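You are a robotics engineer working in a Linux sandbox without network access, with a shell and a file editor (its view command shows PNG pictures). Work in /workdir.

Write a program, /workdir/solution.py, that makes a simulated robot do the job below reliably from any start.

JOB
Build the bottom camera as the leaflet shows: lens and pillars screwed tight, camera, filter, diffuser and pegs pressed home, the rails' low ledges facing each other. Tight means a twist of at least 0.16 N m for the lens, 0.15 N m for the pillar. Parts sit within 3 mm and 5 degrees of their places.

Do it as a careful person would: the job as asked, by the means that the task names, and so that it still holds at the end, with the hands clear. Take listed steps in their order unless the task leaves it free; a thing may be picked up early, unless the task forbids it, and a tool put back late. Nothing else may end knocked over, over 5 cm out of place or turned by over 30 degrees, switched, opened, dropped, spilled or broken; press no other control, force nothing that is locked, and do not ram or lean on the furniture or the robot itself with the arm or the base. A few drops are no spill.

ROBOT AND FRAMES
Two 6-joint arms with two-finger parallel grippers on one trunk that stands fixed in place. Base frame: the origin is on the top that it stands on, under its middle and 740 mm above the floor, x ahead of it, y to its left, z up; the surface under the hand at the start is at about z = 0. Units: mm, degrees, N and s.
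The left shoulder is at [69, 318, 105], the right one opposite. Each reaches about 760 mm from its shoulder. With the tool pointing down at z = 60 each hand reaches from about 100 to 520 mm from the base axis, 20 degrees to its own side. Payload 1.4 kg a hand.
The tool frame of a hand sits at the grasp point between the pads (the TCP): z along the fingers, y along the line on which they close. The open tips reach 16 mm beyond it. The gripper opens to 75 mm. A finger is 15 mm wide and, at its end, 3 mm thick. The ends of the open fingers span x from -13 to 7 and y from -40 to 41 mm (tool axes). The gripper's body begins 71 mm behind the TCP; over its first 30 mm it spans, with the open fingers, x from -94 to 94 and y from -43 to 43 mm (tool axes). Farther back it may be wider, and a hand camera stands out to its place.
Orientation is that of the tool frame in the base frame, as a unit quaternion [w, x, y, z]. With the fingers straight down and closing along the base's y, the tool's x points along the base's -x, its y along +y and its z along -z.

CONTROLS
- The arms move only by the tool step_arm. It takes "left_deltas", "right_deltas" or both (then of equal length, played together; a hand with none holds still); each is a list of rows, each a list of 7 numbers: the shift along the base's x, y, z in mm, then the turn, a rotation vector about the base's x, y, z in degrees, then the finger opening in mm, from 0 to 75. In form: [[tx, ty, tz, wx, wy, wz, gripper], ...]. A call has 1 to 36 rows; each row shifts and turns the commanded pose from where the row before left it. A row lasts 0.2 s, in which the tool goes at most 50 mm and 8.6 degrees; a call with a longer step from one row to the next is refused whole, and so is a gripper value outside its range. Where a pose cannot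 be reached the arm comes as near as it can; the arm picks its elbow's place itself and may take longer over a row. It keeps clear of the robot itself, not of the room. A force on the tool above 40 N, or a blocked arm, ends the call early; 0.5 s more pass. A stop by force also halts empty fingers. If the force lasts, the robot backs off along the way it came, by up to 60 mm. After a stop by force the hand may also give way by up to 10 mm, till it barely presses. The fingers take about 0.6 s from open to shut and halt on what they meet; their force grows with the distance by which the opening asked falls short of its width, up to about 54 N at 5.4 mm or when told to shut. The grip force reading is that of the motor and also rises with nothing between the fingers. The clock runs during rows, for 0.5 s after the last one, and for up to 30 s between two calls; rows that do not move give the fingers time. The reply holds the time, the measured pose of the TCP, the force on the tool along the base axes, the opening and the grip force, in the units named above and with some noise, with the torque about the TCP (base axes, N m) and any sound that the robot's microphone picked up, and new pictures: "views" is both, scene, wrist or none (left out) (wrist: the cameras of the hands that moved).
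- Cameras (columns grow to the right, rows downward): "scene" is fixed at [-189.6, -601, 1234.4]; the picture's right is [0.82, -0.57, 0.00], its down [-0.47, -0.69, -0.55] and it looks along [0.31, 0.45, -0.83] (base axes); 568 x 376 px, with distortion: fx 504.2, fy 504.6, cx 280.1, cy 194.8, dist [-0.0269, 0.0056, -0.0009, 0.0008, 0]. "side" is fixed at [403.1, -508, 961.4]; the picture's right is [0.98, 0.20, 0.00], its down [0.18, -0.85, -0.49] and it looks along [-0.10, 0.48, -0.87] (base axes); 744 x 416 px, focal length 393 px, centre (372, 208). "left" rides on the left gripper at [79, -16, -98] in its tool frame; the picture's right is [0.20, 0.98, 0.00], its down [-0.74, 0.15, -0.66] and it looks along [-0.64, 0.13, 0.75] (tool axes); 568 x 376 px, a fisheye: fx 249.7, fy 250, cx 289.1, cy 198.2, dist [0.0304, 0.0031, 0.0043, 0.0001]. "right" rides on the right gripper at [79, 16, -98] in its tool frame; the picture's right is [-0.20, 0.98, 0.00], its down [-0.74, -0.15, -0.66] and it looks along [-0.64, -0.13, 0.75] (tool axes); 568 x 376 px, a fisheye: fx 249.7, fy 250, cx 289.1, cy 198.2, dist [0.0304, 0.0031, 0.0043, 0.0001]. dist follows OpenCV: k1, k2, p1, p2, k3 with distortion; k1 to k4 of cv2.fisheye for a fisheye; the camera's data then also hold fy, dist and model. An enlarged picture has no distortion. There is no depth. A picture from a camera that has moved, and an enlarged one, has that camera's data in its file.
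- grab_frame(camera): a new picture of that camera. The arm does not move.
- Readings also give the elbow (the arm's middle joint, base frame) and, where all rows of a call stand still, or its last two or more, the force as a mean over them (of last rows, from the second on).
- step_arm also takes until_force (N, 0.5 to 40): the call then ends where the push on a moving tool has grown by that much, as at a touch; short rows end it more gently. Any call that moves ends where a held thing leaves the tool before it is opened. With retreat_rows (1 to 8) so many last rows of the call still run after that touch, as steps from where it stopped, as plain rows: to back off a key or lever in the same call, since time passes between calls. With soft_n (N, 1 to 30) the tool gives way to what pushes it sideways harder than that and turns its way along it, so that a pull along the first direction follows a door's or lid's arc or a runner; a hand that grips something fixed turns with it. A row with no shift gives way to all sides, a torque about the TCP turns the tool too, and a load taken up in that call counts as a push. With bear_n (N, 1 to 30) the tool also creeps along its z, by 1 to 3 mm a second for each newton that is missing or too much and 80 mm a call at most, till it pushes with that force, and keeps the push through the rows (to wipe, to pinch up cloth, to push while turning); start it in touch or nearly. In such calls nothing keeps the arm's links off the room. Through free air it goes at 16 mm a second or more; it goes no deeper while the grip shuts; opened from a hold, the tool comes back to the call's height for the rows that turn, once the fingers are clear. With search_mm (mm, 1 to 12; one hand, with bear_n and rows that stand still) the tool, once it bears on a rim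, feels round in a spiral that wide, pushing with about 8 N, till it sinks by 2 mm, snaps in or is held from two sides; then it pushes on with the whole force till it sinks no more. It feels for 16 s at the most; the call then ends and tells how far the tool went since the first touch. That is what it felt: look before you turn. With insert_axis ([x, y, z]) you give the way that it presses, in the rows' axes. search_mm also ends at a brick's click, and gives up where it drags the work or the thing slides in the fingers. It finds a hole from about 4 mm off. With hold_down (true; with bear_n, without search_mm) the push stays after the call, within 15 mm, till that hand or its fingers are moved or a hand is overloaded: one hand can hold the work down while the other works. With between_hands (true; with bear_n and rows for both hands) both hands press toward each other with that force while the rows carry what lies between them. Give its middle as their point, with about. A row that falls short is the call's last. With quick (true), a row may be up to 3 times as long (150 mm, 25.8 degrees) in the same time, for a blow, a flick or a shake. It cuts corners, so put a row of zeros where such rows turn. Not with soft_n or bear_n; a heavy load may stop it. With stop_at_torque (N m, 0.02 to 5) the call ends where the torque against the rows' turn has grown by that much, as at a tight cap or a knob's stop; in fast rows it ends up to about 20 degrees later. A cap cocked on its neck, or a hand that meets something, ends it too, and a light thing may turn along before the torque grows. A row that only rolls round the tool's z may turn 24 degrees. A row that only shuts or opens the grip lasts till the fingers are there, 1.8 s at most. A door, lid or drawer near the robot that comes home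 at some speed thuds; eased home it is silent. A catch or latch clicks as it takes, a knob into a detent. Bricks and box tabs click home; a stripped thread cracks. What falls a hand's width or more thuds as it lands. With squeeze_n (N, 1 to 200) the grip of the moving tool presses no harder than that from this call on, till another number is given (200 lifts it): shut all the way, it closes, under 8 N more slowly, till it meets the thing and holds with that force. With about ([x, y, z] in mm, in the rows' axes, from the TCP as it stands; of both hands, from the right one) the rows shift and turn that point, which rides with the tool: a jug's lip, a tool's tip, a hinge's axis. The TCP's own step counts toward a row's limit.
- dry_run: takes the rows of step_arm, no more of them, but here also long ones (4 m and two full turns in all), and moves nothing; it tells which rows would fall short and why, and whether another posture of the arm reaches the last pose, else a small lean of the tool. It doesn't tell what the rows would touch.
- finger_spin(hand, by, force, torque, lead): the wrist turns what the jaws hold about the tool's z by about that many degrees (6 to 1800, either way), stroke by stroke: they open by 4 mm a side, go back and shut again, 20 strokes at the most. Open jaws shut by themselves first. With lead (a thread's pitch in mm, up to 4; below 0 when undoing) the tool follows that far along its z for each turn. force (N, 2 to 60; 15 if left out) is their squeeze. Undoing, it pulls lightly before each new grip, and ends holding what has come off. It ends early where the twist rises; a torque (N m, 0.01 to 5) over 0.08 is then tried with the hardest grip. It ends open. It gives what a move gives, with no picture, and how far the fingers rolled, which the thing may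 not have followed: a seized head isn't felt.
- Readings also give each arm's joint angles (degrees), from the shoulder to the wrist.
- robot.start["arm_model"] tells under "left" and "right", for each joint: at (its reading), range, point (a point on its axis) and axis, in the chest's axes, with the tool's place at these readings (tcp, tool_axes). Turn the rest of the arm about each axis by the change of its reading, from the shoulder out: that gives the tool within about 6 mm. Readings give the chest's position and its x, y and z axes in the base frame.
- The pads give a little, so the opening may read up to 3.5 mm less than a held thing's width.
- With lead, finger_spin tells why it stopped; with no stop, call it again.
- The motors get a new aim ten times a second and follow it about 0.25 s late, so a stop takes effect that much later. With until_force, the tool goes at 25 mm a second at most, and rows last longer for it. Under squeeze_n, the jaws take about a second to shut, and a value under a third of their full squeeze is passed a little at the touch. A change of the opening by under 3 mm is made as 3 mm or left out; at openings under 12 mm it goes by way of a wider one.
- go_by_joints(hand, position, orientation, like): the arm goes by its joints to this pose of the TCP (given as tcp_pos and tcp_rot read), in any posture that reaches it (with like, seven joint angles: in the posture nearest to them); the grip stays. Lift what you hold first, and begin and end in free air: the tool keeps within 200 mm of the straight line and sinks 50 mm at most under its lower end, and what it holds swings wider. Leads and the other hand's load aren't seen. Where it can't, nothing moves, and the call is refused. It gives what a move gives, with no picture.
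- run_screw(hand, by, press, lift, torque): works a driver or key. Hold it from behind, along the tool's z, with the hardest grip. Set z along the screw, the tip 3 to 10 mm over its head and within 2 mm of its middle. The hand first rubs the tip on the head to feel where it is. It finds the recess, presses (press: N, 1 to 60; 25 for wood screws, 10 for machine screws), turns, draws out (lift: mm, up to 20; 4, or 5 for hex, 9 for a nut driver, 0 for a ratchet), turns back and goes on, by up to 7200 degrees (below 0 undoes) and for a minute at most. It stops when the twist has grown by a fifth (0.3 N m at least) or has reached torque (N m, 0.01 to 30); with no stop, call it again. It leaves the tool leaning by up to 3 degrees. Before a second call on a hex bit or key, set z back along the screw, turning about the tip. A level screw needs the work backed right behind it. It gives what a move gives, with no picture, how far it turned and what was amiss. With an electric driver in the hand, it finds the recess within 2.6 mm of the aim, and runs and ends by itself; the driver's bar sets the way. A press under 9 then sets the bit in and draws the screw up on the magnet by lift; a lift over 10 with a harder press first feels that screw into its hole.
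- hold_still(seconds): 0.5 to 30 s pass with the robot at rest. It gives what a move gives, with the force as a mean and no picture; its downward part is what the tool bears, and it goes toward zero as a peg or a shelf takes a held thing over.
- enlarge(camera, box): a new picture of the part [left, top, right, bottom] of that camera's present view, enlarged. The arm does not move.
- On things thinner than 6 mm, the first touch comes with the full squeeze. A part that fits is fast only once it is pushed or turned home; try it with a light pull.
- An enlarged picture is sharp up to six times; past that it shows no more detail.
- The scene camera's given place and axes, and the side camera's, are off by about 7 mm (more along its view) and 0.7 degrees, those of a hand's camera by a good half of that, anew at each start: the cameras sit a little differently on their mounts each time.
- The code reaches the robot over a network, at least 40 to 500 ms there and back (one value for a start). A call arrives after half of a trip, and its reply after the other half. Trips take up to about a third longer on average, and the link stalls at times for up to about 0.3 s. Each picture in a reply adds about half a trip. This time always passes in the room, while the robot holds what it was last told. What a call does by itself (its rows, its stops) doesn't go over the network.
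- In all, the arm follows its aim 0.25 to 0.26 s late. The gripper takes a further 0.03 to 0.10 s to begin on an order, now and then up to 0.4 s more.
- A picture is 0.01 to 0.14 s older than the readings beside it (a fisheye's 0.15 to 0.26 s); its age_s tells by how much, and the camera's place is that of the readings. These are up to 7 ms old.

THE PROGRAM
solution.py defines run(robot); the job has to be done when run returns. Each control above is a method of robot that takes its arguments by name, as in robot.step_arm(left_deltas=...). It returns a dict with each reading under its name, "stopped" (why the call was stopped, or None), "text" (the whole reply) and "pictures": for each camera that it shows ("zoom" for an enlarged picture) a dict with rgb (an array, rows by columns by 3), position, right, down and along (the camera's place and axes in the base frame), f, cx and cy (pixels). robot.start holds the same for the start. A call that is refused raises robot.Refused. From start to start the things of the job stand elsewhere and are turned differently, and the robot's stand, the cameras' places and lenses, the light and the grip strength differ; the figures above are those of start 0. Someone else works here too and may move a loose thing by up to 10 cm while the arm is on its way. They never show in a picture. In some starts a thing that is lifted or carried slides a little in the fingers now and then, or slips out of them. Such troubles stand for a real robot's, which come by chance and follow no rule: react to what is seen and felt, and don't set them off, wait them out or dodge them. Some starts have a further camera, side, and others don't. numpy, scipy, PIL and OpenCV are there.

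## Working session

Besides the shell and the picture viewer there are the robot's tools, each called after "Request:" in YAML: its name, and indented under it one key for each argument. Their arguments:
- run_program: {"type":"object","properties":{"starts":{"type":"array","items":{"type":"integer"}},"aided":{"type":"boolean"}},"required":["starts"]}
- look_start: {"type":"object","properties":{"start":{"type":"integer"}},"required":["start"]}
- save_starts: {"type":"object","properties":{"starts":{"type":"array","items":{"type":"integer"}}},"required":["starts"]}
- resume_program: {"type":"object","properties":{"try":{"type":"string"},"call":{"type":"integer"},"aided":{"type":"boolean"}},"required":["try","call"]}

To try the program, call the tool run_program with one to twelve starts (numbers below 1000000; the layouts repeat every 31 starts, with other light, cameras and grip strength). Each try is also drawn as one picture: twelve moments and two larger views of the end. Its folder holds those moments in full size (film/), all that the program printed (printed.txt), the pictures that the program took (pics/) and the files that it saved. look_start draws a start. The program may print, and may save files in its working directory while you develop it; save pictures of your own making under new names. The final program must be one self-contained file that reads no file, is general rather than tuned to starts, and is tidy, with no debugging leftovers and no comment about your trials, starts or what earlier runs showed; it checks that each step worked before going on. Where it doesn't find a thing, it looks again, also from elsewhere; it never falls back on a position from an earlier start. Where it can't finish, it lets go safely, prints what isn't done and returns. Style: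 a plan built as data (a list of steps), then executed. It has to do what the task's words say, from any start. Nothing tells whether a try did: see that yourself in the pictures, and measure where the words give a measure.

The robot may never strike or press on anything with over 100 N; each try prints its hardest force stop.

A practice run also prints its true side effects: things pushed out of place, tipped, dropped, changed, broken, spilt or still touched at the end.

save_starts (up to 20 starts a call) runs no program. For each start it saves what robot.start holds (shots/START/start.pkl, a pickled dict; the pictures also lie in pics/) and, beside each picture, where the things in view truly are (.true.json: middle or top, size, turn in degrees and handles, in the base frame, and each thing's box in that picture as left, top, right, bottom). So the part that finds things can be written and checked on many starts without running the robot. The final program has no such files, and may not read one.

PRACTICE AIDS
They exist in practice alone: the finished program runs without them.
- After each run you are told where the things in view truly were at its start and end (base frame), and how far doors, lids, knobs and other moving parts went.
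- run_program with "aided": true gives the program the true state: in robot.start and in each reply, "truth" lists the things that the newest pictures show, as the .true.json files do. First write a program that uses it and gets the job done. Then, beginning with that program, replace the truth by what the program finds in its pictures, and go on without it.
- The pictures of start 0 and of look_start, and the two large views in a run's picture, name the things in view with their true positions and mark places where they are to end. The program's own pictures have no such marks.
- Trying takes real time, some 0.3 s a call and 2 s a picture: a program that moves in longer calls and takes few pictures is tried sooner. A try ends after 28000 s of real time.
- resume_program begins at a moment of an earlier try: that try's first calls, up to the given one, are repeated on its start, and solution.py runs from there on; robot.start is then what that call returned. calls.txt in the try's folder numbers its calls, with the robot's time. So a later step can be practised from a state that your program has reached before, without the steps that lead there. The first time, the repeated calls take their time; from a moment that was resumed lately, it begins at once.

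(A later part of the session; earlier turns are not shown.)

```bash
cd /workdir/dev; cat src/70_route.py src/75_find.py
```

```text
# ---------------------------------------------------------------- routes

LIFT = 25       # how high a part is raised before it is carried off
PLAY = 13       # how much wider than a part the fingers open


def clear_of(T, share=1):
    """Where an open hand waits before it takes a grasp T, or a share of the way there."""
    return raised(T @ pose(-28 * share * EZ), 17 * share)


def opening_for(grasp, turn):
    return grasp.width + PLAY + lean(turn)


def hold_costs(arm, kind, grasps, T, obstacles, skew=pose()):
    """How awkward it is to hold a part at T, for each grasp and turn; infinite if impossible."""
    tools = T @ kind.turns @ skew @ np.array([grasp.tool for grasp in grasps])[:, None]
    angles = arm.solve(np.array([tools, clear_of(tools, 0.35), clear_of(tools), raised(tools, LIFT)]))
    slack = arm.linkage.slack(angles[[0, 3]]).min(0)
    costs = np.where(slack > 3, (15 - slack).clip(0) / 6 + (angles[0, ..., 4] / 45) ** 2, np.inf)
    costs += np.array([[grasp.cost] for grasp in grasps]) + 8 * np.abs(tools[..., 2, 1])
    costs += lean(skew) / 4 + (lean(skew) / 15) ** 3
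    costs += 2 * np.exp(-(norm(np.nan_to_num(angles[0, :, :, None]) - arm.shunned, axis=-1) / 25) ** 2).sum(-1)
    fit = np.isfinite(costs)
    if fit.any():
        gaps = arm.gaps(angles[:3, fit].reshape(-1, 6), obstacles, opening_for(grasps[0], skew))
        near, far = np.reshape(gaps, (2, 3, -1)).min(1)
        room = np.minimum(near - 1, (far - 6) / 2)
        costs[fit] += np.where((near > -1) & (far > 3), (5 - room).clip(0) / 3 - 6 * room.clip(None, 0), np.inf)
    return costs


def best_hold(cell, part, grasps):
    """The least cost at which a part can be held where it is, with the arm and the grasp for it."""
    holds = [(costs.min(), arm, grasp) for arm in cell.arms for grasp, costs in zip(
        grasps, hold_costs(arm, part.kind, grasps, part.pose, cell.obstacles(arm, [part], alone=True)))]
    return min(holds, key=lambda hold: hold[0])


def easiest_turn(cell, arm, part, grasp, T, leeway=skews(0)):
    """Of the turns that leave a part at T looking the same, or nearly, the best one for a grasp."""
    obstacles = cell.obstacles(arm, [part], alone=True)
    costs = np.concatenate([hold_costs(arm, part.kind, [grasp], T, obstacles, skew)[0] for skew in leeway])
    if not np.isfinite(costs.min()):
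        raise Trouble(f"the {part.kind.name} can't be held there")
    turns = np.vstack([part.kind.turns @ skew for skew in leeway])
    tools = T @ turns @ grasp.tool
    rolling = np.nan_to_num(np.abs(arm.solve(tools)[:, 5] - arm.angles[5]))
    sights = np.linspace(T[:3, 3] + 12 * EZ, (tools @ arm.camera_place.value)[:, :3, 3], 14, axis=1)[:, 1:-1]
    return turns[np.argmin(costs + rolling / 200 + 1.5 * (obstacles.gaps(sights, np.zeros(12)) < 2))]


def stopovers(cell, part, obstacles, count, also=()):
    """Random poses in which a part can rest on the free table."""
    rests, balls = [*part.kind.rests[part.kind is PLATE:], *also], part.shape.balls()
    places = pose(RANDOM.uniform((60, -520, 0), (500, 520, 0), (2000, 3))) \
        @ turned(EZ, RANDOM.uniform(0, 360, 2000)) @ np.array(rests)[RANDOM.integers(len(rests), size=2000)]
    free = obstacles.gaps(apply(places, balls[:, :3]), balls[:, 3], floor=-99) > 22
    around = balls[RANDOM.integers(len(balls), size=100), :3] + RANDOM.uniform(-35, 35, (100, 3))
    free &= cell.bench.is_bare(apply(places, around)).mean(1) > 0.97
    return list(places[free][:count])


def route(cell, part, goal, leeway=skews(0)):
    """The cheapest legs (arm, grasp, pose) that bring a part to its goal."""
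    obstacles = {arm: cell.obstacles(arm, [part], alone=True) for arm in cell.arms}
    grasps = [*part.kind.grasps, *(arm.grasp for arm in cell.arms if arm.held is part)]
    holds = list(itertools.product(cell.arms, grasps))

    def costs_at(T, skews=skews(0)):
        costs = [[hold_costs(arm, part.kind, grasps, T, obstacles[arm], skew) for skew in skews] for arm in cell.arms]
        return np.min(costs, (1, 3)).ravel()

    places, table = [], np.zeros((0, len(holds)))
    if isinstance(part.parent, Arm):
        first = np.array([0 if arm.held is part and arm.grasp is grasp else np.inf for arm, grasp in holds])
    else:
        first = costs_at(part.pose, part.kind.skews)
    last = 2 * costs_at(goal, leeway) + [0 if grasp.mounts else np.inf for _, grasp in holds]
    for count, good_enough in ((0, 7), (40, 14), (80, 20), (160, np.inf)):
        more = stopovers(cell, part, obstacles[cell.arms[0]], count)
        places, table = places + more, np.vstack([table, *map(costs_at, more)])
        reached, legs = first.copy(), [[] for _ in holds]
        for _ in range(2 if places else 0):
            arrivals = reached + table
            departures = arrivals.min(1)[:, None] + table + 5
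            before = list(legs)
            for hold in np.flatnonzero(departures.min(0) < reached):
                place = departures[:, hold].argmin()
                came_by = arrivals[place].argmin()
                reached[hold], legs[hold] = departures[place, hold], before[came_by] + [(*holds[came_by], places[place])]
        best = (reached + last).argmin()
        if (reached + last)[best] < good_enough:
            route.cost = (reached + last)[best]
            return legs[best] + [(*holds[best], goal)]
    raise Trouble(f"no way to bring the {part.kind.name} to its place")


# ---------------------------------------------------------------- finding things

LEVELS = (0, 0, 7, 14, 30, 60, 100, 130)    # heights at which a fallen part is sought


@dataclass(eq=False)
class Sighting:
    kind: Kind
    pose: np.ndarray
    sigma: tuple
    merit: float    # from 0 to 1: how well it agrees with the pictures

    @property
    def middle(self):
        return apply(self.pose, self.kind.shape.centroid())


class Scan:
    """A whole picture, of a hand's camera or the scene's, in which things are sought by colour and edges.

    A pixel's tints are its brightness, red less green and blue less green, as logarithms, and
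    taken against those of the table, which cancels the light and the camera's colour cast."""

    def __init__(self, cell, arm=None, sought=None):
        self.cell, self.arm = cell, arm
        self.view = arm.picture() if arm else View(cell.robot.start["pictures"]["scene"])
        self.camera = arm.camera_place.pose if arm else self.view.read_pose
        grid = np.moveaxis(np.mgrid[:self.view.size[1]:4, :self.view.size[0]:4][::-1], 0, -1)
        self.rays = self.view.rays(grid.reshape(-1, 2))
        self.shown = self.uncovered([sought])
        logs = np.log(cv2.GaussianBlur(self.view.rgb.astype(np.float32), (0, 0), 0.8) + 15)
        tints = logs @ np.float32([(1 / 3, 1, 0), (1 / 3, -1, -1), (1 / 3, 0, 1)])
        sample = tints[::4, ::4].reshape(-1, 3)[self.shown & self.level(0)[1]]
        if len(sample) < 50:
            raise Trouble("the table is out of sight")
        sample = sample[np.abs(sample[:, 0] - np.median(sample[:, 0])) < 0.4]
        greenest = sample[sample[:, 1:].sum(1) <= np.percentile(sample[:, 1:].sum(1), 30)]
        self.tints = tints - np.median(greenest, axis=0)
        self.open = cv2.resize(np.float32(self.shown.reshape(grid.shape[:2])), tuple(self.view.size))
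        if sought:
            unlike = [part for part in cell.parts if not part.kind.resembles(sought.kind)]
            unexplained = np.float32(self.uncovered([sought, *unlike]).reshape(grid.shape[:2]))
            self.traces = self.mask(sought.kind.colour, cv2.resize(unexplained, tuple(self.view.size)))

    def uncovered(self, without):
        """At which of every fourth pixel no known thing is seen, but for the parts named."""
        shown = self.rays[:, 2] > 0.5
        if self.arm:
            shown &= ~self.cell.hidden(self.arm, apply(inv(self.camera), self.level(0)[0]), without, 3)
        return shown

    def level(self, height):
        """Where every fourth pixel's ray meets a level, and which of these are near and over the table."""
        depth = (self.camera[2, 3] - height) / np.maximum(-self.rays @ self.camera[2, :3], 0.05)
        points = apply(self.camera, self.rays * depth[:, None])
        near = depth < 680 if self.arm else norm(points - 250 * EX, axis=1) < 400
        return points, near & self.cell.bench.is_on(points)

    def mask(self, colour, where=None):
        mask = np.float32(cv2.inRange(self.tints, *map(np.float32, colour)) > 0)
        return cv2.GaussianBlur(mask, (0, 0), 1.2) * (self.open if where is None else where)

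    def sample(self, maps, points):
        uv = self.view.pixels(apply(inv(self.camera), points)).clip(-9, 9999)
        return cv2.remap(maps, uv.astype(np.float32), None, cv2.INTER_LINEAR)

    def patches(self, kind, rest):
        """Poses at rest in which a kind's colour fills its shape, with bare table round it."""
        middle, inside, around = kind.probes(rest)
        size, extent = kind.shape.bounds()[1], np.ptp(apply(rest, kind.shape.scatter()), axis=0)
        maps = np.dstack([self.mask(kind.colour), self.mask(BARE), self.open])
        points, good = self.level(middle[2] + inside[:, 2].mean())
        good &= maps[::4, ::4, 0].ravel() > 0.4

        def poses(places):
            return pose(places * (1, 1, 0) + middle * EZ, places * EZ)

        def scores(places):
            within, beside = (self.sample(maps, apply(poses(places), each)).mean(1) for each in (inside, around))
            within, beside = (each / each[:, 2:].clip(0.7) for each in (within, beside))
            return within[:, 0] * beside[:, 1] - beside[:, 0] / 2

        if not good.any():
            return []
        yaws = RANDOM.uniform(-180, 180, 1200)
        offsets = apply(turned(EZ, yaws), RANDOM.choice(inside, (1200, 1)))[:, 0]
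        places = np.c_[(RANDOM.choice(points[good], 1200) - offsets)[:, :2], yaws]
        for width in (1, 0.6, 0.3, 0.15, 0):
            values, peaks = scores(places), []
            while len(peaks) < 5 and values.max() > 0.16 - 0.1 * width:
                peaks.append((values.max(), places[values.argmax()]))
                apart = apply(inv(poses(peaks[-1][1])), places)
                values[(np.abs(apart) < 0.8 * extent + 8)[:, :2].all(1)] = 0
            if not peaks:
                return []
            places = np.array([place for _, place in peaks])
            jitter = RANDOM.normal(size=(90, 1, 3)) * width * (3 + size / 20, 3 + size / 20, 3 + 300 / size)
            places = np.vstack([places, *(places + jitter)])
        return [(value, poses(place) @ pose(-middle) @ rest) for value, place in peaks if value > 0.4 * peaks[0][0]]

    def find(self, kind):
        """Sightings of a kind that lies on the table as it is laid out."""
        sightings = []
        for value, T in self.patches(kind, kind.rests[0]):
            quality, T, _ = max((self.cell.try_out(self.arm, self.view, kind, each, loosely(kind))
                                 for each in kind.either_way(T)), key=lambda tried: tried[0])
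            if quality > 0.3:
                sightings.append(Sighting(kind, T, loosely(kind), quality * np.sqrt(value)))
        return sightings


def seek(cell, scans, part, rest):
    """Sightings of a lost part that lies about as at rest, on anything, from its colour in several scans."""
    kind, things = part.kind, Obstacles(cell.things([part]), cell.bench)
    middle, inside, around = kind.probes(rest)
    balls, size = kind.shape.balls(), kind.shape.bounds()[1]
    balls = balls[np.linspace(0, len(balls) - 1, 40).astype(int)]
    maps = [(scan, np.dstack([scan.traces, np.maximum(scan.open, scan.traces)])) for scan in scans]

    def poses(places):
        return pose(places[..., :3], places[..., 3:] * (1, 1, 0)) @ turned(EZ, places[..., 5]) @ pose(-middle) @ rest

    def scores(places):
        T = poses(places) @ inv(rest) @ pose(middle)
        within, beside = (sum(scan.sample(both, apply(T, each)).mean(1) for scan, both in maps)
                          for each in (inside, around[:32]))
        gaps = things.gaps(apply(poses(places), balls[:, :3]), balls[:, 3])
        return (within[:, 0] - beside[:, 0] / 2) / (within[:, 1] + 0.4) \
            - (np.abs(gaps) - 2).clip(0) / 40 - norm(places[:, 3:5], axis=1) / 300

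    seeds = [points[near & (scan.traces[::4, ::4].ravel() > 0.4)] for scan in scans
             for points, near in (scan.level(middle[2] + level) for level in LEVELS)]
    if not any(map(len, seeds)):
        return []
    places = np.c_[RANDOM.choice(np.vstack(seeds), 4000), np.zeros((4000, 2)), RANDOM.uniform(-180, 180, 4000)]
    for width in (1.5, 1, 1, 0.6, 0.4, 0.2, 0):
        values, peaks = scores(places), []
        for _ in range(2 + int(4 * width)):
            peaks.append((values.max(), places[values.argmax()]))
            values[norm(places[:, :3] - peaks[-1][1][:3], axis=1) < size / 2] = -9
        places = np.array([place for _, place in peaks])
        jitter = RANDOM.normal(size=(150, 1, 6)) * width * (4 + size / 20, 4 + size / 20, 3, 5, 5, 3 + 300 / size)
        places = np.vstack([places, *(places + jitter * (RANDOM.random((150, 1, 6)) < 0.6))])
    sightings = []
    for value, place in peaks:
        is_flat = abs(place[2] - middle[2]) < 4.5 and norm(place[3:5]) < 9
        if is_flat:
            place[2:5] = middle[2], 0, 0
        if value > 0.3:
            sightings.append(Sighting(kind, poses(place), resting(4 + size / 16, 7) if is_flat else (5, 5, 4, 6, 6, 7), value))
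    return sightings


def overviews(cell, side, sought=None):
    """Scans of the whole bench from high above it, with the wrists tipped to one side."""
    for arm in cell.arms:
        for heading in range(120, -31, -30):
            posture = MIRROR[arm.side] * (heading, 105, -82, 0, -42 * side, -90 * side)
            if cell.is_free(arm, posture):
                with suppress(Trouble):
                    cell.make_room(arm)
                    cell.travel(arm, posture)
                    yield Scan(cell, arm, sought)


def depth_in_others(cell, kind, T, sought):
    """How deep a thing at T would lie within the known things."""
    balls = kind.shape.balls()
    return -Obstacles(cell.things([sought]), cell.bench).gaps(apply(T, balls[:, :3])[None], balls[:, 3], floor=-99)[0]


def likeliest(cell, sightings, sought=None):
    """One sighting for each place, the best supported first, but none inside a known thing."""
    def near(one):
        return [other for other in sightings if other.kind is one.kind and norm(other.middle - one.middle) < 20]

    sightings = sorted(sightings, key=lambda one: -one.merit - 0.1 * sum(other.merit for other in near(one)))
    while sightings:
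        best = sightings[0]
        same = near(best)
        sightings = [other for other in sightings if other not in same]
        if depth_in_others(cell, best.kind, best.pose, sought) < 16:
            yield best


def end_evidence(view, kind, fit, flip, hidden):
    """How much a picture speaks for a fit and against the same turned end for end."""
    evidence = fit.evidence(view.fit(kind.shape, fit.pose @ flip, np.eye(6), hidden) or fit, kind.detail)
    if kind.knurl:
        evidence += 8 * (view.stripes(fit.pose, *kind.knurl) - view.stripes(fit.pose @ flip, *kind.knurl))
    return evidence


def confirm(cell, sighting, part=None):
    """Looks at a sighting from close by; if it is real, the part (or a new one) is put there."""
    kind, ways = sighting.kind, sighting.kind.either_way(sighting.pose)
    best, evidence, flip = 0, 0, inv(ways[0]) @ ways[-1]
    for attempt in range(4):
        arm = cell.visit(sighting.middle, anew=attempt > 0)
        view = arm.picture(apply(sighting.pose, kind.shape.corners() * 1.2))
        cell.observe_rest(arm, view, [part])
        qualities, poses, fits = zip(*(cell.try_out(arm, view, kind, T, sighting.sigma, [part]) for T in ways))
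        way = int(np.argmax(qualities))
        if qualities[way] > max(0.45, best - 0.1):
            ways = kind.either_way(poses[way])[::-1 if way else 1]
            evidence += (-1) ** way * end_evidence(view, kind, fits[way], flip,
                                                   lambda points: cell.hidden(arm, points, [part]))
        best = max(best, *qualities)
        cell.robot.p('   CONFIRM', kind.name, sighting.middle, round(sighting.merit, 2), np.array(qualities), round(evidence, 1))
        if best < 0.35 + 0.07 * attempt or best > 0.45 and depth_in_others(cell, kind, ways[0], part) > 8:
            return None
        if best > 0.6 - 0.02 * attempt and (len(ways) == 1 or abs(evidence) > 9):
            break
    part = part or cell.add(kind, pose(), np.zeros(6))
    part.reset(ways[0 if evidence > 0 else -1], sighting.sigma)
    cell.observe(arm, view, part)
    return part


def find_base(cell):
    """Seeks the base from above, then from close by; gives it with the arm that sees it."""
    for side in (1, -1, 1):
        sightings = []
        for scan in overviews(cell, side):
            sightings += scan.find(BASE)
            if any(sighting.merit > 0.6 for sighting in sightings):
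                break
        for sighting in itertools.islice(likeliest(cell, sightings), 4):
            arm = cell.visit(sighting.middle, distance=280)
            for closer in itertools.islice(likeliest(cell, Scan(cell, arm).find(BASE)), 2):
                base = cell.add(BASE, closer.pose, resting(15, 7))
                if cell.observe(arm, arm.picture(base.outline()), base, least_quality=0.55):
                    return arm, base
                cell.parts.remove(base)
    raise Trouble("the base can't be found")


def calibrate_on_base(cell):
    """Finds the base and, by looking at it from several sides, the errors of both arms."""
    first, base = find_base(cell)
    for arm in sorted(cell.arms, key=lambda each: each is not first):
        cell.make_room(arm)
        for distance in (300, 280, 230, 230, 230):
            posture = cell.vantage(arm, base.middle, distance, anew=True)
            if posture is not None:
                cell.travel(arm, posture)
                cell.look(arm, base)


def survey(cell, stock):
    """Finds the base, the leaflet and as many things of each kind as stock tells."""
    cell.bench.find_top(Scan(cell))
    for arm in cell.arms:
        arm.renew_aim()
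        cell.calibrate_hand(arm)
        arm.follow([np.array([arm.angles[0], 105, -82, 0, 0, 0])])
    calibrate_on_base(cell)
    missing = dict(stock)
    for side in (1, -1, 1):
        sightings = []
        for scan in overviews(cell, side):
            cell.bench.note(scan)
            sightings += [sighting for kind in missing for sighting in scan.find(kind)]
        cell.bench.find_leaflet()
        for kind in missing:
            for sighting in itertools.islice(likeliest(cell, [s for s in sightings if s.kind is kind]), 8):
                part = confirm(cell, sighting)
                for place in PEG_PLACES if part and kind is FULL_HOLDER else ():
                    part.kind = HOLDER
                    cell.add(PEG, pose(place), (1, 1, 1.5, 0.3, 0.3, 0), part)
                missing[kind] -= part is not None
                if not missing[kind]:
                    break
        missing = {kind: count for kind, count in missing.items() if count}
        if not missing:
            cell.wary = False
            return
    raise Trouble("not found: " + ", ".join(kind.name for kind in missing))


def locate(cell, part):
    """Makes sure of where a part is, and seeks it if it is gone."""
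    def is_found(more_scans=()):
        scans.extend(more_scans)
        sightings = [sighting for rest in part.kind.rests for sighting in seek(cell, scans, part, rest)]
        return any(confirm(cell, sighting, part) for sighting in sorted(sightings, key=lambda one: -one.merit)[:3])

    cell.wary, scans, seen = True, [], 0
    for anew, distance in ((False, 230), (True, 260), (True, 300)):
        with suppress(Trouble):
            if seen < 2:
                arm = cell.visit(part.middle, anew, distance)
                seen += cell.look(arm, part) > 0.5
                scans.append(Scan(cell, arm, part))
    found = seen == 2 or is_found() or is_found(overviews(cell, 1, part)) or is_found(overviews(cell, -1, part))
    cell.wary = False
    if not found:
        raise Trouble(f"the {part.kind.name} can't be found")
```

```bash
cd /workdir/dev; cat src/8_hand.py src/90_mount.py
```

```text
# ---------------------------------------------------------------- handling

def see(cell, arm, part, support=None):
    """Looks at a part, which has to show, and at its seat on a support, which may be hidden."""
    if arm.held and arm.reading("grip_width") < arm.grasp.width - 6:
        raise Trouble(f"the {arm.held.kind.name} has slipped out of the hand")
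    if not part.parent and lean(part.pose) > 45:
        part.loosen(resting(0.8, 0.8))
    if not (cell.look(arm, part, support) or cell.look(arm, part, support)):
        raise Trouble(f"the {part.kind.name} is not where it was")
    if arm.held is part:
        slid = norm(twist(pose(-8 * EZ) @ part.value @ arm.grasp.tool @ pose(8 * EZ)))
        if slid > 9:
            arm.grasp = Grasp(inv(part.value), arm.grasp.width, slid / 8, arm.grasp.mounts)
            raise Trouble(f"the {part.kind.name} has slid in the fingers")


def home_in(cell, arm, target, point, watched, tolerance, rise=8, tries=8):
    """Comes down and looks until a point of the tool is at the pose that target() gives."""
    for attempt in range(tries + 1):
        miss = norm(difference(arm.pose @ pose(point), target() @ pose(point)) * (1, 1, 0.5, 0.3, 0.3, 0.2))
        cell.robot.p('      miss', difference(arm.pose @ pose(point), target() @ pose(point)), 'sag', arm.sag)
        if miss < tolerance * (1 + 0.08 * attempt):
            return
        if attempt < tries:
            arm.come_down(target(), point, rise)
            see(cell, arm, *watched)
    if miss > tolerance + 4:
        raise Trouble("the hand doesn't get to where it is sent")


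def approach(cell, arm, part, grasp, turn):
    """Brings the open hand round a part."""
    arm.grasp, tool = grasp, turn @ grasp.tool
    cell.make_room(arm)
    arm.set_grip(opening_for(grasp, turn))
    cell.travel(arm, arm.linkage.within(arm.solve(clear_of(part.pose @ tool))))
    see(cell, arm, part)
    home_in(cell, arm, lambda: clear_of(part.pose @ tool, 0.7), 8 * EZ, [part], 3, rise=4, tries=3)
    home_in(cell, arm, lambda: raised(part.pose @ tool, 0.5), 8 * EZ, [part], 1.5, rise=6, tries=4)


def shut(arm, part, grasp, squeeze=Arm.FULL_SQUEEZE):
    if not -5 < arm.set_grip(0, squeeze) - grasp.width < 5:
        raise Trouble(f"the {part.kind.name} is not between the fingers")


def pick(cell, arm, part, grasp):
    turn = easiest_turn(cell, arm, part, grasp, part.pose, part.kind.skews)
    approach(cell, arm, part, grasp, turn)
    shut(arm, part, grasp)
    offset = twist(inv(arm.pose) @ part.pose @ turn @ grasp.tool) * (1, 0, 1, 0, 1, 0)
    part.reset(motion(offset) @ inv(grasp.tool), (1, 0.5, 1, 0.7, 1, 1), arm)
    arm.held = part
    arm.glide(raised(arm.pose, LIFT))
    see(cell, arm, part)


def draw_back(arm):
    """Opens the hand and takes it off what it held, as far as it reaches."""
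    arm.set_grip(arm.grasp.width + PLAY)
    arm.sag[:] = 0
    way = arm.solve(np.array([clear_of(arm.pose, share) for share in np.linspace(0, 1, 6)]))
    arm.follow([arm.angles, *way[arm.linkage.slack(way) > -1]], 12)


def set_down(cell, arm, T):
    """Rests the held part on the table."""
    part = arm.held
    T = T @ easiest_turn(cell, arm, part, arm.grasp, T)

    def target(height):
        return raised(T, height) @ inv(part.value)

    cell.make_room(arm)
    cell.travel(arm, arm.solve(target(LIFT)))
    see(cell, arm, part)
    home_in(cell, arm, lambda: target(6), part.value[:3, 3], [part], 2, tries=3)
    arm.glide(target(-1), 4, push=part.kind.weight + 2)
    T[:2, 3] = part.pose[:2, 3]
    arm.held = None
    part.reset(T, resting(1.5, 2))
    draw_back(arm)
    see(cell, arm, part)


def fetch(cell, part, goal, leeway):
    """Gets a part into a hand that can mount it at goal, and returns that arm."""
    legs = route(cell, part, goal, leeway)
    cell.robot.p('ROUTE', part.kind.name, [(a.side, (part.kind.grasps + [g]).index(g), twist(T).round()) for a, g, T in legs], round(route.cost, 1))
    for arm, grasp, T in legs:
        if arm.held is not part:
            pick(cell, arm, part, grasp)
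        if T is goal:
            return arm
        set_down(cell, arm, T)


# ---------------------------------------------------------------- mounting

@dataclass(eq=False)
class Step:
    """One part's place in the assembly, and how it is fixed there."""
    kind: Kind
    on: Kind            # what carries it
    place: np.ndarray   # its final pose on that
    free: float         # from this height above its place on, it touches nothing
    seat: float = 0     # at this height it rests before it is fixed
    fix: object = None
    thread: float = 0   # degrees from the start of its thread to the end
    squeezes: tuple = ()    # grips to run it down, and to tighten it: one that slips past tight
    leeway: tuple = skews(0)    # how far from straight it may be put on

    def place_for(self, part, support):
        """Of the places that look the same, the one that a part is turned least from."""
        places = self.place @ part.kind.turns
        return places[(inv(support.pose @ places) @ part.pose)[:, 0, 0].argmax()]

    def misfit(self, part, support):
        """How far a part is from its place: to the side, above it, and by the turn."""
        T = inv(support.pose @ self.place_for(part, support)) @ part.pose
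        return norm(T[:2, 3]), T[2, 3], lean(T) if part.kind.symmetry == ROUND else norm(twist(T)[3:])

    def is_seated(self, part, support, skew=0):
        aside, above, angle = self.misfit(part, support)
        return aside < 4 and -3 < above < self.seat + 2.5 and angle < 4 + skew

    def note_seated(self, part, support):
        part.reset(raised(self.place_for(part, support), self.seat), (0.4, 0.4, 0.5, 0.4, 0.4, 0.5), support)


# Where a part is tried if it doesn't go into its seat: along the tool's x and y, and turned.
ASIDES = [(0, 0, 0), (0, 0, 0), (2, 0, 0), (-2, 0, 0), (0, 2, 0), (0, -2, 0), (0, 0, 1.3), (0, 0, -1.3),
          *((2.5 * a, 2.5 * b, 0) for a, b in CORNERS), (4.5, 0, 0), (-4.5, 0, 0)]
STROKE_STEP = 7.5
STROKE_TURNS = turned(EZ, -np.arange(0, 720, STROKE_STEP))
LOOSE, TIGHT = 0.13, 0.29   # twists read at the wrist, whose own friction adds about 0.08 N m


def see_assembly(cell, arm, part):
    """Looks at a mounted part, or else at what is under it, and tells whether any of them shows."""
    return part and (cell.look(arm, part) or see_assembly(cell, arm, part.parent))


def lower_in(cell, arm, step, support):
    """Lowers the held part into its seat; where it doesn't sink, tries a little to the side."""
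    part = arm.held
    turn = easiest_turn(cell, arm, part, arm.grasp, support.pose @ step.place, step.leeway)

    def target(height, aside=ASIDES[0]):
        T = raised(support.pose @ step.place @ turned(EZ, aside[2]) @ turn, height) @ inv(part.value)
        return pose(aside[0] * np.cross(EZ, T[:3, 1]) + aside[1] * T[:3, 1]) @ T

    def hover():
        cell.make_room(arm)
        cell.travel(arm, arm.solve(target(step.free + 18)))

    hover()
    if not see_assembly(cell, arm, support):
        locate(cell, cell.the(BASE))
        hover()
    see(cell, arm, part, support)
    for aside in ASIDES:
        home_in(cell, arm, lambda: target(step.free + 6, aside), part.value[:3, 3], [part, support], 0.8)
        cell.robot.rel(part, support.pose @ step.place @ turn, 'hover')
        arm.glide(target(step.seat, aside), 3, rest=0)
        arm.glide(target(step.seat, aside), 3, push=part.kind.weight + 3)
        part.loosen((0.7, 0.2, 0.7, 0.5, 1, 0.5))
        see(cell, arm, part, support)
        cell.robot.rel(part, support.pose @ step.place @ turn, 'down')
        # A peg sinks too little to see whether it is in its hole, so it stays in the hand until it snaps.
        if step.is_seated(part, support, lean(turn)) and (part.kind is not PEG or bear_down(cell, arm, step.seat)):
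            step.note_seated(part, support)
            arm.held = None
            return
        arm.glide(target(step.free + 7, aside), 4)
    raise Trouble(f"the {part.kind.name} doesn't go into its seat")


def ease_open(arm):
    """Lets go of a fixed part without ever pulling at it; a light pull undoes a press fit."""
    arm.follow([arm.angles], 8, rest=0, push=3)
    arm.set_grip(arm.grasp.width + PLAY)


def bear_down(cell, arm, way, forces=(10, 16, 22, 27, 31, 34)):
    """Pushes ever harder until a snap is heard, and tells whether it was.

    Then it eases off, straight up but for the way that the part has sunk."""
    posture, sunk, loose = arm.angles.copy(), arm.solve(raised(arm.pose, -way)), cell.loose
    if not loose:
        return True
    for force in forces:
        arm.follow([posture], 5, push=force)
        arm.robot.p('   PUSH', force, arm.reading('force'), arm.pose[:3, 3], cell.loose)
        if cell.loose < loose:
            break
    arm.follow([sunk], 5, push=min(force - 5, 12))
    arm.robot.p('   EASED', arm.reading('force'), arm.pose[:3, 3], cell.loose)
    return cell.loose < loose


def press_top(cell, arm, part):
    """Presses on a part with the fingertips; the open hand is round the part before, and over it after."""
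    height, opening = part.kind.top
    around = inv(part.pose) @ arm.pose
    tips = around.copy()
    tips[:3, 3] = height * EZ - tips[:3, :3] @ (1, 0, 14)
    arm.glide(raised(part.pose @ pose((0, 0, tips[2, 3] - around[2, 3])) @ around, 10), 8)
    arm.set_grip(opening)
    see(cell, arm, part)
    home_in(cell, arm, lambda: raised(part.pose @ tips, 7), 14 * EZ, [part], 1.2, rise=6, tries=4)
    arm.glide(part.pose @ tips, 3)
    bear_down(cell, arm, 0, (16, 24, 31, 36, 40))
    arm.glide(raised(part.pose @ tips, 8), 6)


def press(cell, arm, part, step):
    """Presses a part home in the grip, and if it doesn't snap so, on its top where that is free."""
    snapped = bear_down(cell, arm, part.value[2, 3] - step.place[2, 3])
    arm.set_grip(arm.grasp.width + PLAY)
    part.value[2, 3] = step.place[2, 3]
    is_covered = any(other.parent and other.middle[2] > part.middle[2] for other in cell.parts)
    if not snapped and part.kind.top and not is_covered:
        press_top(cell, arm, part)


def arcs(cell, arm, part, grasp):
    """The unbroken runs of clockwise turns through which a hand can keep a grasp, with their worth."""
    angles = arm.solve(part.pose @ STROKE_TURNS @ grasp.tool)
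    slack = arm.linkage.slack(angles)
    near, far = arm.gaps(np.nan_to_num(angles), cell.obstacles(arm, [part], alone=True), grasp.width + PLAY)
    for worth, good in ((1, (slack > 5) & (near > 3) & (far > 8)), (0.6, (slack > 3) & (near > 2) & (far > 3))):
        for run in np.split(np.arange(len(good)), np.flatnonzero(np.diff(good)) + 1):
            if good[run[0]] and len(run) > 2:
                yield worth * (len(run) - 1) * (1 if grasp.mounts else 0.6) * 0.8 ** grasp.cost, run


def sweep(arm, part, start, end, **options):
    """Takes the hand round a part's axis, from one of the STROKE_TURNS to another."""
    turns = STROKE_TURNS[np.linspace(start, end, abs(end - start) + 1).round().astype(int)]
    arm.follow(arm.solve(part.pose @ turns @ arm.grasp.tool), 45, **options)


def screw(cell, arm, part, step):
    """Turns a part home, stroke by stroke, with a grip that slips once it is tight."""
    ease_open(arm)
    choices = [(worth * (1 + 0.15 * (hand is arm) + 0.1 * (grasp is arm.grasp)), hand, grasp, arc)
               for hand in cell.arms for grasp in part.kind.grasps if lean(grasp.tool) > 115
               for worth, arc in arcs(cell, hand, part, grasp)]
    if not choices:
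        raise Trouble(f"the {part.kind.name} can't be turned")
    _, hand, grasp, arc = max(choices, key=lambda choice: choice[0])
    cell.robot.p('   ARC', hand.side, round(180 - lean(grasp.tool)), len(arc))
    first, middle, (light, firm), to_go = arc[0], arc[len(arc) // 2], step.squeezes, step.thread
    if hand is arm and grasp is arm.grasp:
        at = arc[norm(arm.solve(part.pose @ STROKE_TURNS[arc] @ grasp.tool) - arm.angles, axis=1).argmin()]
    else:
        draw_back(arm)
        arm, at = hand, middle
        approach(cell, arm, part, grasp, STROKE_TURNS[at])
    felt = 0
    while to_go > -700:
        testing = to_go <= 0 or felt > TIGHT
        start = max(first, middle - 4) if testing else first
        sweep(arm, part, at, start, rest=1)
        see(cell, arm, part, part.parent)
        home_in(cell, arm, lambda: part.pose @ STROKE_TURNS[start] @ grasp.tool, 8 * EZ,
                [part, part.parent], 1.5, rise=5, tries=3)
        cell.robot.p('   ', to_go, cell.robot.tr(part), cell.robot.tr(part.parent))
        at = min(arc[-1], start + (8 if testing else max(int(to_go / STROKE_STEP) + 2, 8)))
        shut(arm, part, grasp, firm if testing else light)
        sweep(arm, part, start, at, rest=3, push=8 if testing else 4, gently=True)
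        felt = arm.reading("wrist_torque")[2]
        arm.robot.p('   STROKE', at - start, felt, arm.reading('force'), cell.loose)
        ease_open(arm)
        to_go -= (at - start) * STROKE_STEP
        if (testing or to_go <= 0) and felt > TIGHT:
            part.value[2, 3] = step.place[2, 3]
            return arm
        if testing and felt > LOOSE:
            firm = min(1.2 * firm, 55)
        part.value[2, 3] = step.place[2, 3] + step.seat * max(0, to_go / step.thread)
        part.loosen((0, 0, 0.5, 0, 0, 0))
    raise Trouble(f"the {part.kind.name} doesn't get tight")


def mount(cell, step, part, support):
    """Brings a part to its seat, or takes hold of it there, fixes it, and looks at the result."""
    if part.parent not in cell.arms and step.is_seated(part, support):
        if part.parent is not support:
            step.note_seated(part, support)
        if not step.fix:
            return
        _, arm, grasp = best_hold(cell, part, [grasp for grasp in part.kind.grasps if grasp.mounts])
        approach(cell, arm, part, grasp, easiest_turn(cell, arm, part, grasp, part.pose))
        shut(arm, part, grasp)
    else:
        arm = fetch(cell, part, support.pose @ step.place, step.leeway)
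        lower_in(cell, arm, step, support)
    if step.fix:
        arm = step.fix(cell, arm, part, step) or arm
    draw_back(arm)
    part.loosen((1, 1, 1.5, 1, 1, 1))
    see(cell, arm, part, support)
    cell.robot.rel(part, support.pose @ step.place, 'END')
    aside, above, angle = step.misfit(part, support)
    if np.hypot(aside, above) > 3 or angle > 4:
        raise Trouble(f"the {part.kind.name} doesn't sit in its place")


def recover(cell):
    """Brings the hands into free air after a trouble; a hand keeps what it still holds."""
    for arm in cell.arms:
        if arm.grasp:
            arm.grasp.cost += 0.5
            arm.shunned = np.vstack([arm.shunned, arm.angles])
        if arm.held and arm.set_grip(0) < arm.grasp.width - 6:
            part, arm.held = arm.held, None
            part.reset(pose(part.middle * (1, 1, 0)) @ part.kind.rests[0], resting(1, 1))
        with suppress(Trouble, cell.robot.Refused):
            if arm.held and arm.pose[2, 3] < 200:
                arm.glide(raised(arm.pose, 15))
            elif arm.grasp and arm.pose[2, 3] < 200:
                ease_open(arm)
                draw_back(arm)
        arm.grasp = arm.held and arm.grasp
        arm.renew_aim()


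def persist(cell, step, part, attempts):
    """Mounts a part, trying again after a trouble, and tells whether that worked."""
    for attempt in range(attempts):
        try:
            if attempt and not isinstance(part.parent, Arm):
                locate(cell, part)
            mount(cell, step, part, cell.the(step.on))
            return True
        except (Trouble, cell.robot.Refused) as trouble:
            print(f"{step.kind.name}: {trouble}")
            cell.robot.p('TROUBLE', trouble)
            recover(cell)
    return False


def carry_out(cell, step, mounted):
    """Does a step with a part that is not yet mounted, then presses again whatever has come loose."""
    part = min((part for part in cell.parts if part.kind is step.kind and part not in mounted),
               key=lambda part: best_hold(cell, part, part.kind.grasps)[0])
    cell.loose += step.fix is press
    if not persist(cell, step, part, ATTEMPTS):
        raise Trouble(f"giving up on the {step.kind.name}")
    mounted[part] = step
    for suspect in 2 * list(reversed(mounted)):
        if cell.loose and mounted[suspect].fix is press:
            persist(cell, mounted[suspect], suspect, 2)
    if cell.loose:
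        print(f"After the {step.kind.name}, a press fit was not heard to snap home; it may be loose.")
        cell.loose = 0


def let_go(cell):
    """Sets down what a hand still holds, and takes both hands clear of the work."""
    for arm in cell.arms:
        places = stopovers(cell, arm.held, cell.obstacles(arm), 60, also=[pose()]) if arm.held else []
        for T in places:
            with suppress(Trouble):
                if arm.held:
                    set_down(cell, arm, T)
        cell.park(arm)


# ---------------------------------------------------------------- the job

ATTEMPTS = 12
STOCK = {PLATE: 1, FULL_HOLDER: 1, LIGHT: 1, DIFFUSER: 1, RAIL: 2, CAMERA: 1, FILTER: 1, LENS: 1, PILLAR: 4}
PLAN = [
    Step(CAMERA, BASE, pose((0, 0, 14)), 9.5, 1.2, press),
    Step(LENS, CAMERA, pose((0, 0, 41)), 4, 3.3, screw, 1440, (9, 25)),
    Step(FILTER, LENS, pose((0, 0, 40)), 8, 1.2, press),
    *(Step(PILLAR, BASE, pose((72 * a, 54 * b, 14)), 12, 5, screw, 1440, (32, 32)) for a, b in CORNERS),
    Step(PLATE, BASE, pose((0, 0, 94)), 13),
    Step(LIGHT, PLATE, pose((0, 0, 6)), 10),
    Step(DIFFUSER, LIGHT, pose((0, 0, 22)), 6, 1.2, press),
    *(Step(PEG, PLATE, pose((64 * a, 28 * b, -2)), 8, 4.5, press) for a, b in CORNERS),
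    *(Step(RAIL, PLATE, turned(EZ, side) @ pose((0, 28, 56)), 9, leeway=RAIL.skews) for side in (0, 180)),
]


def run(robot):
    cell, mounted = Cell(robot), {}
    try:
        survey(cell, STOCK)
        for step in PLAN:
            carry_out(cell, step, mounted)
    except (Trouble, robot.Refused) as trouble:
        print(f"Stopped: {trouble}. Not mounted:", ", ".join(step.kind.name for step in PLAN[len(mounted):]))
        with suppress(Trouble, robot.Refused):
            recover(cell)
    with suppress(Trouble, robot.Refused):
        let_go(cell)
```

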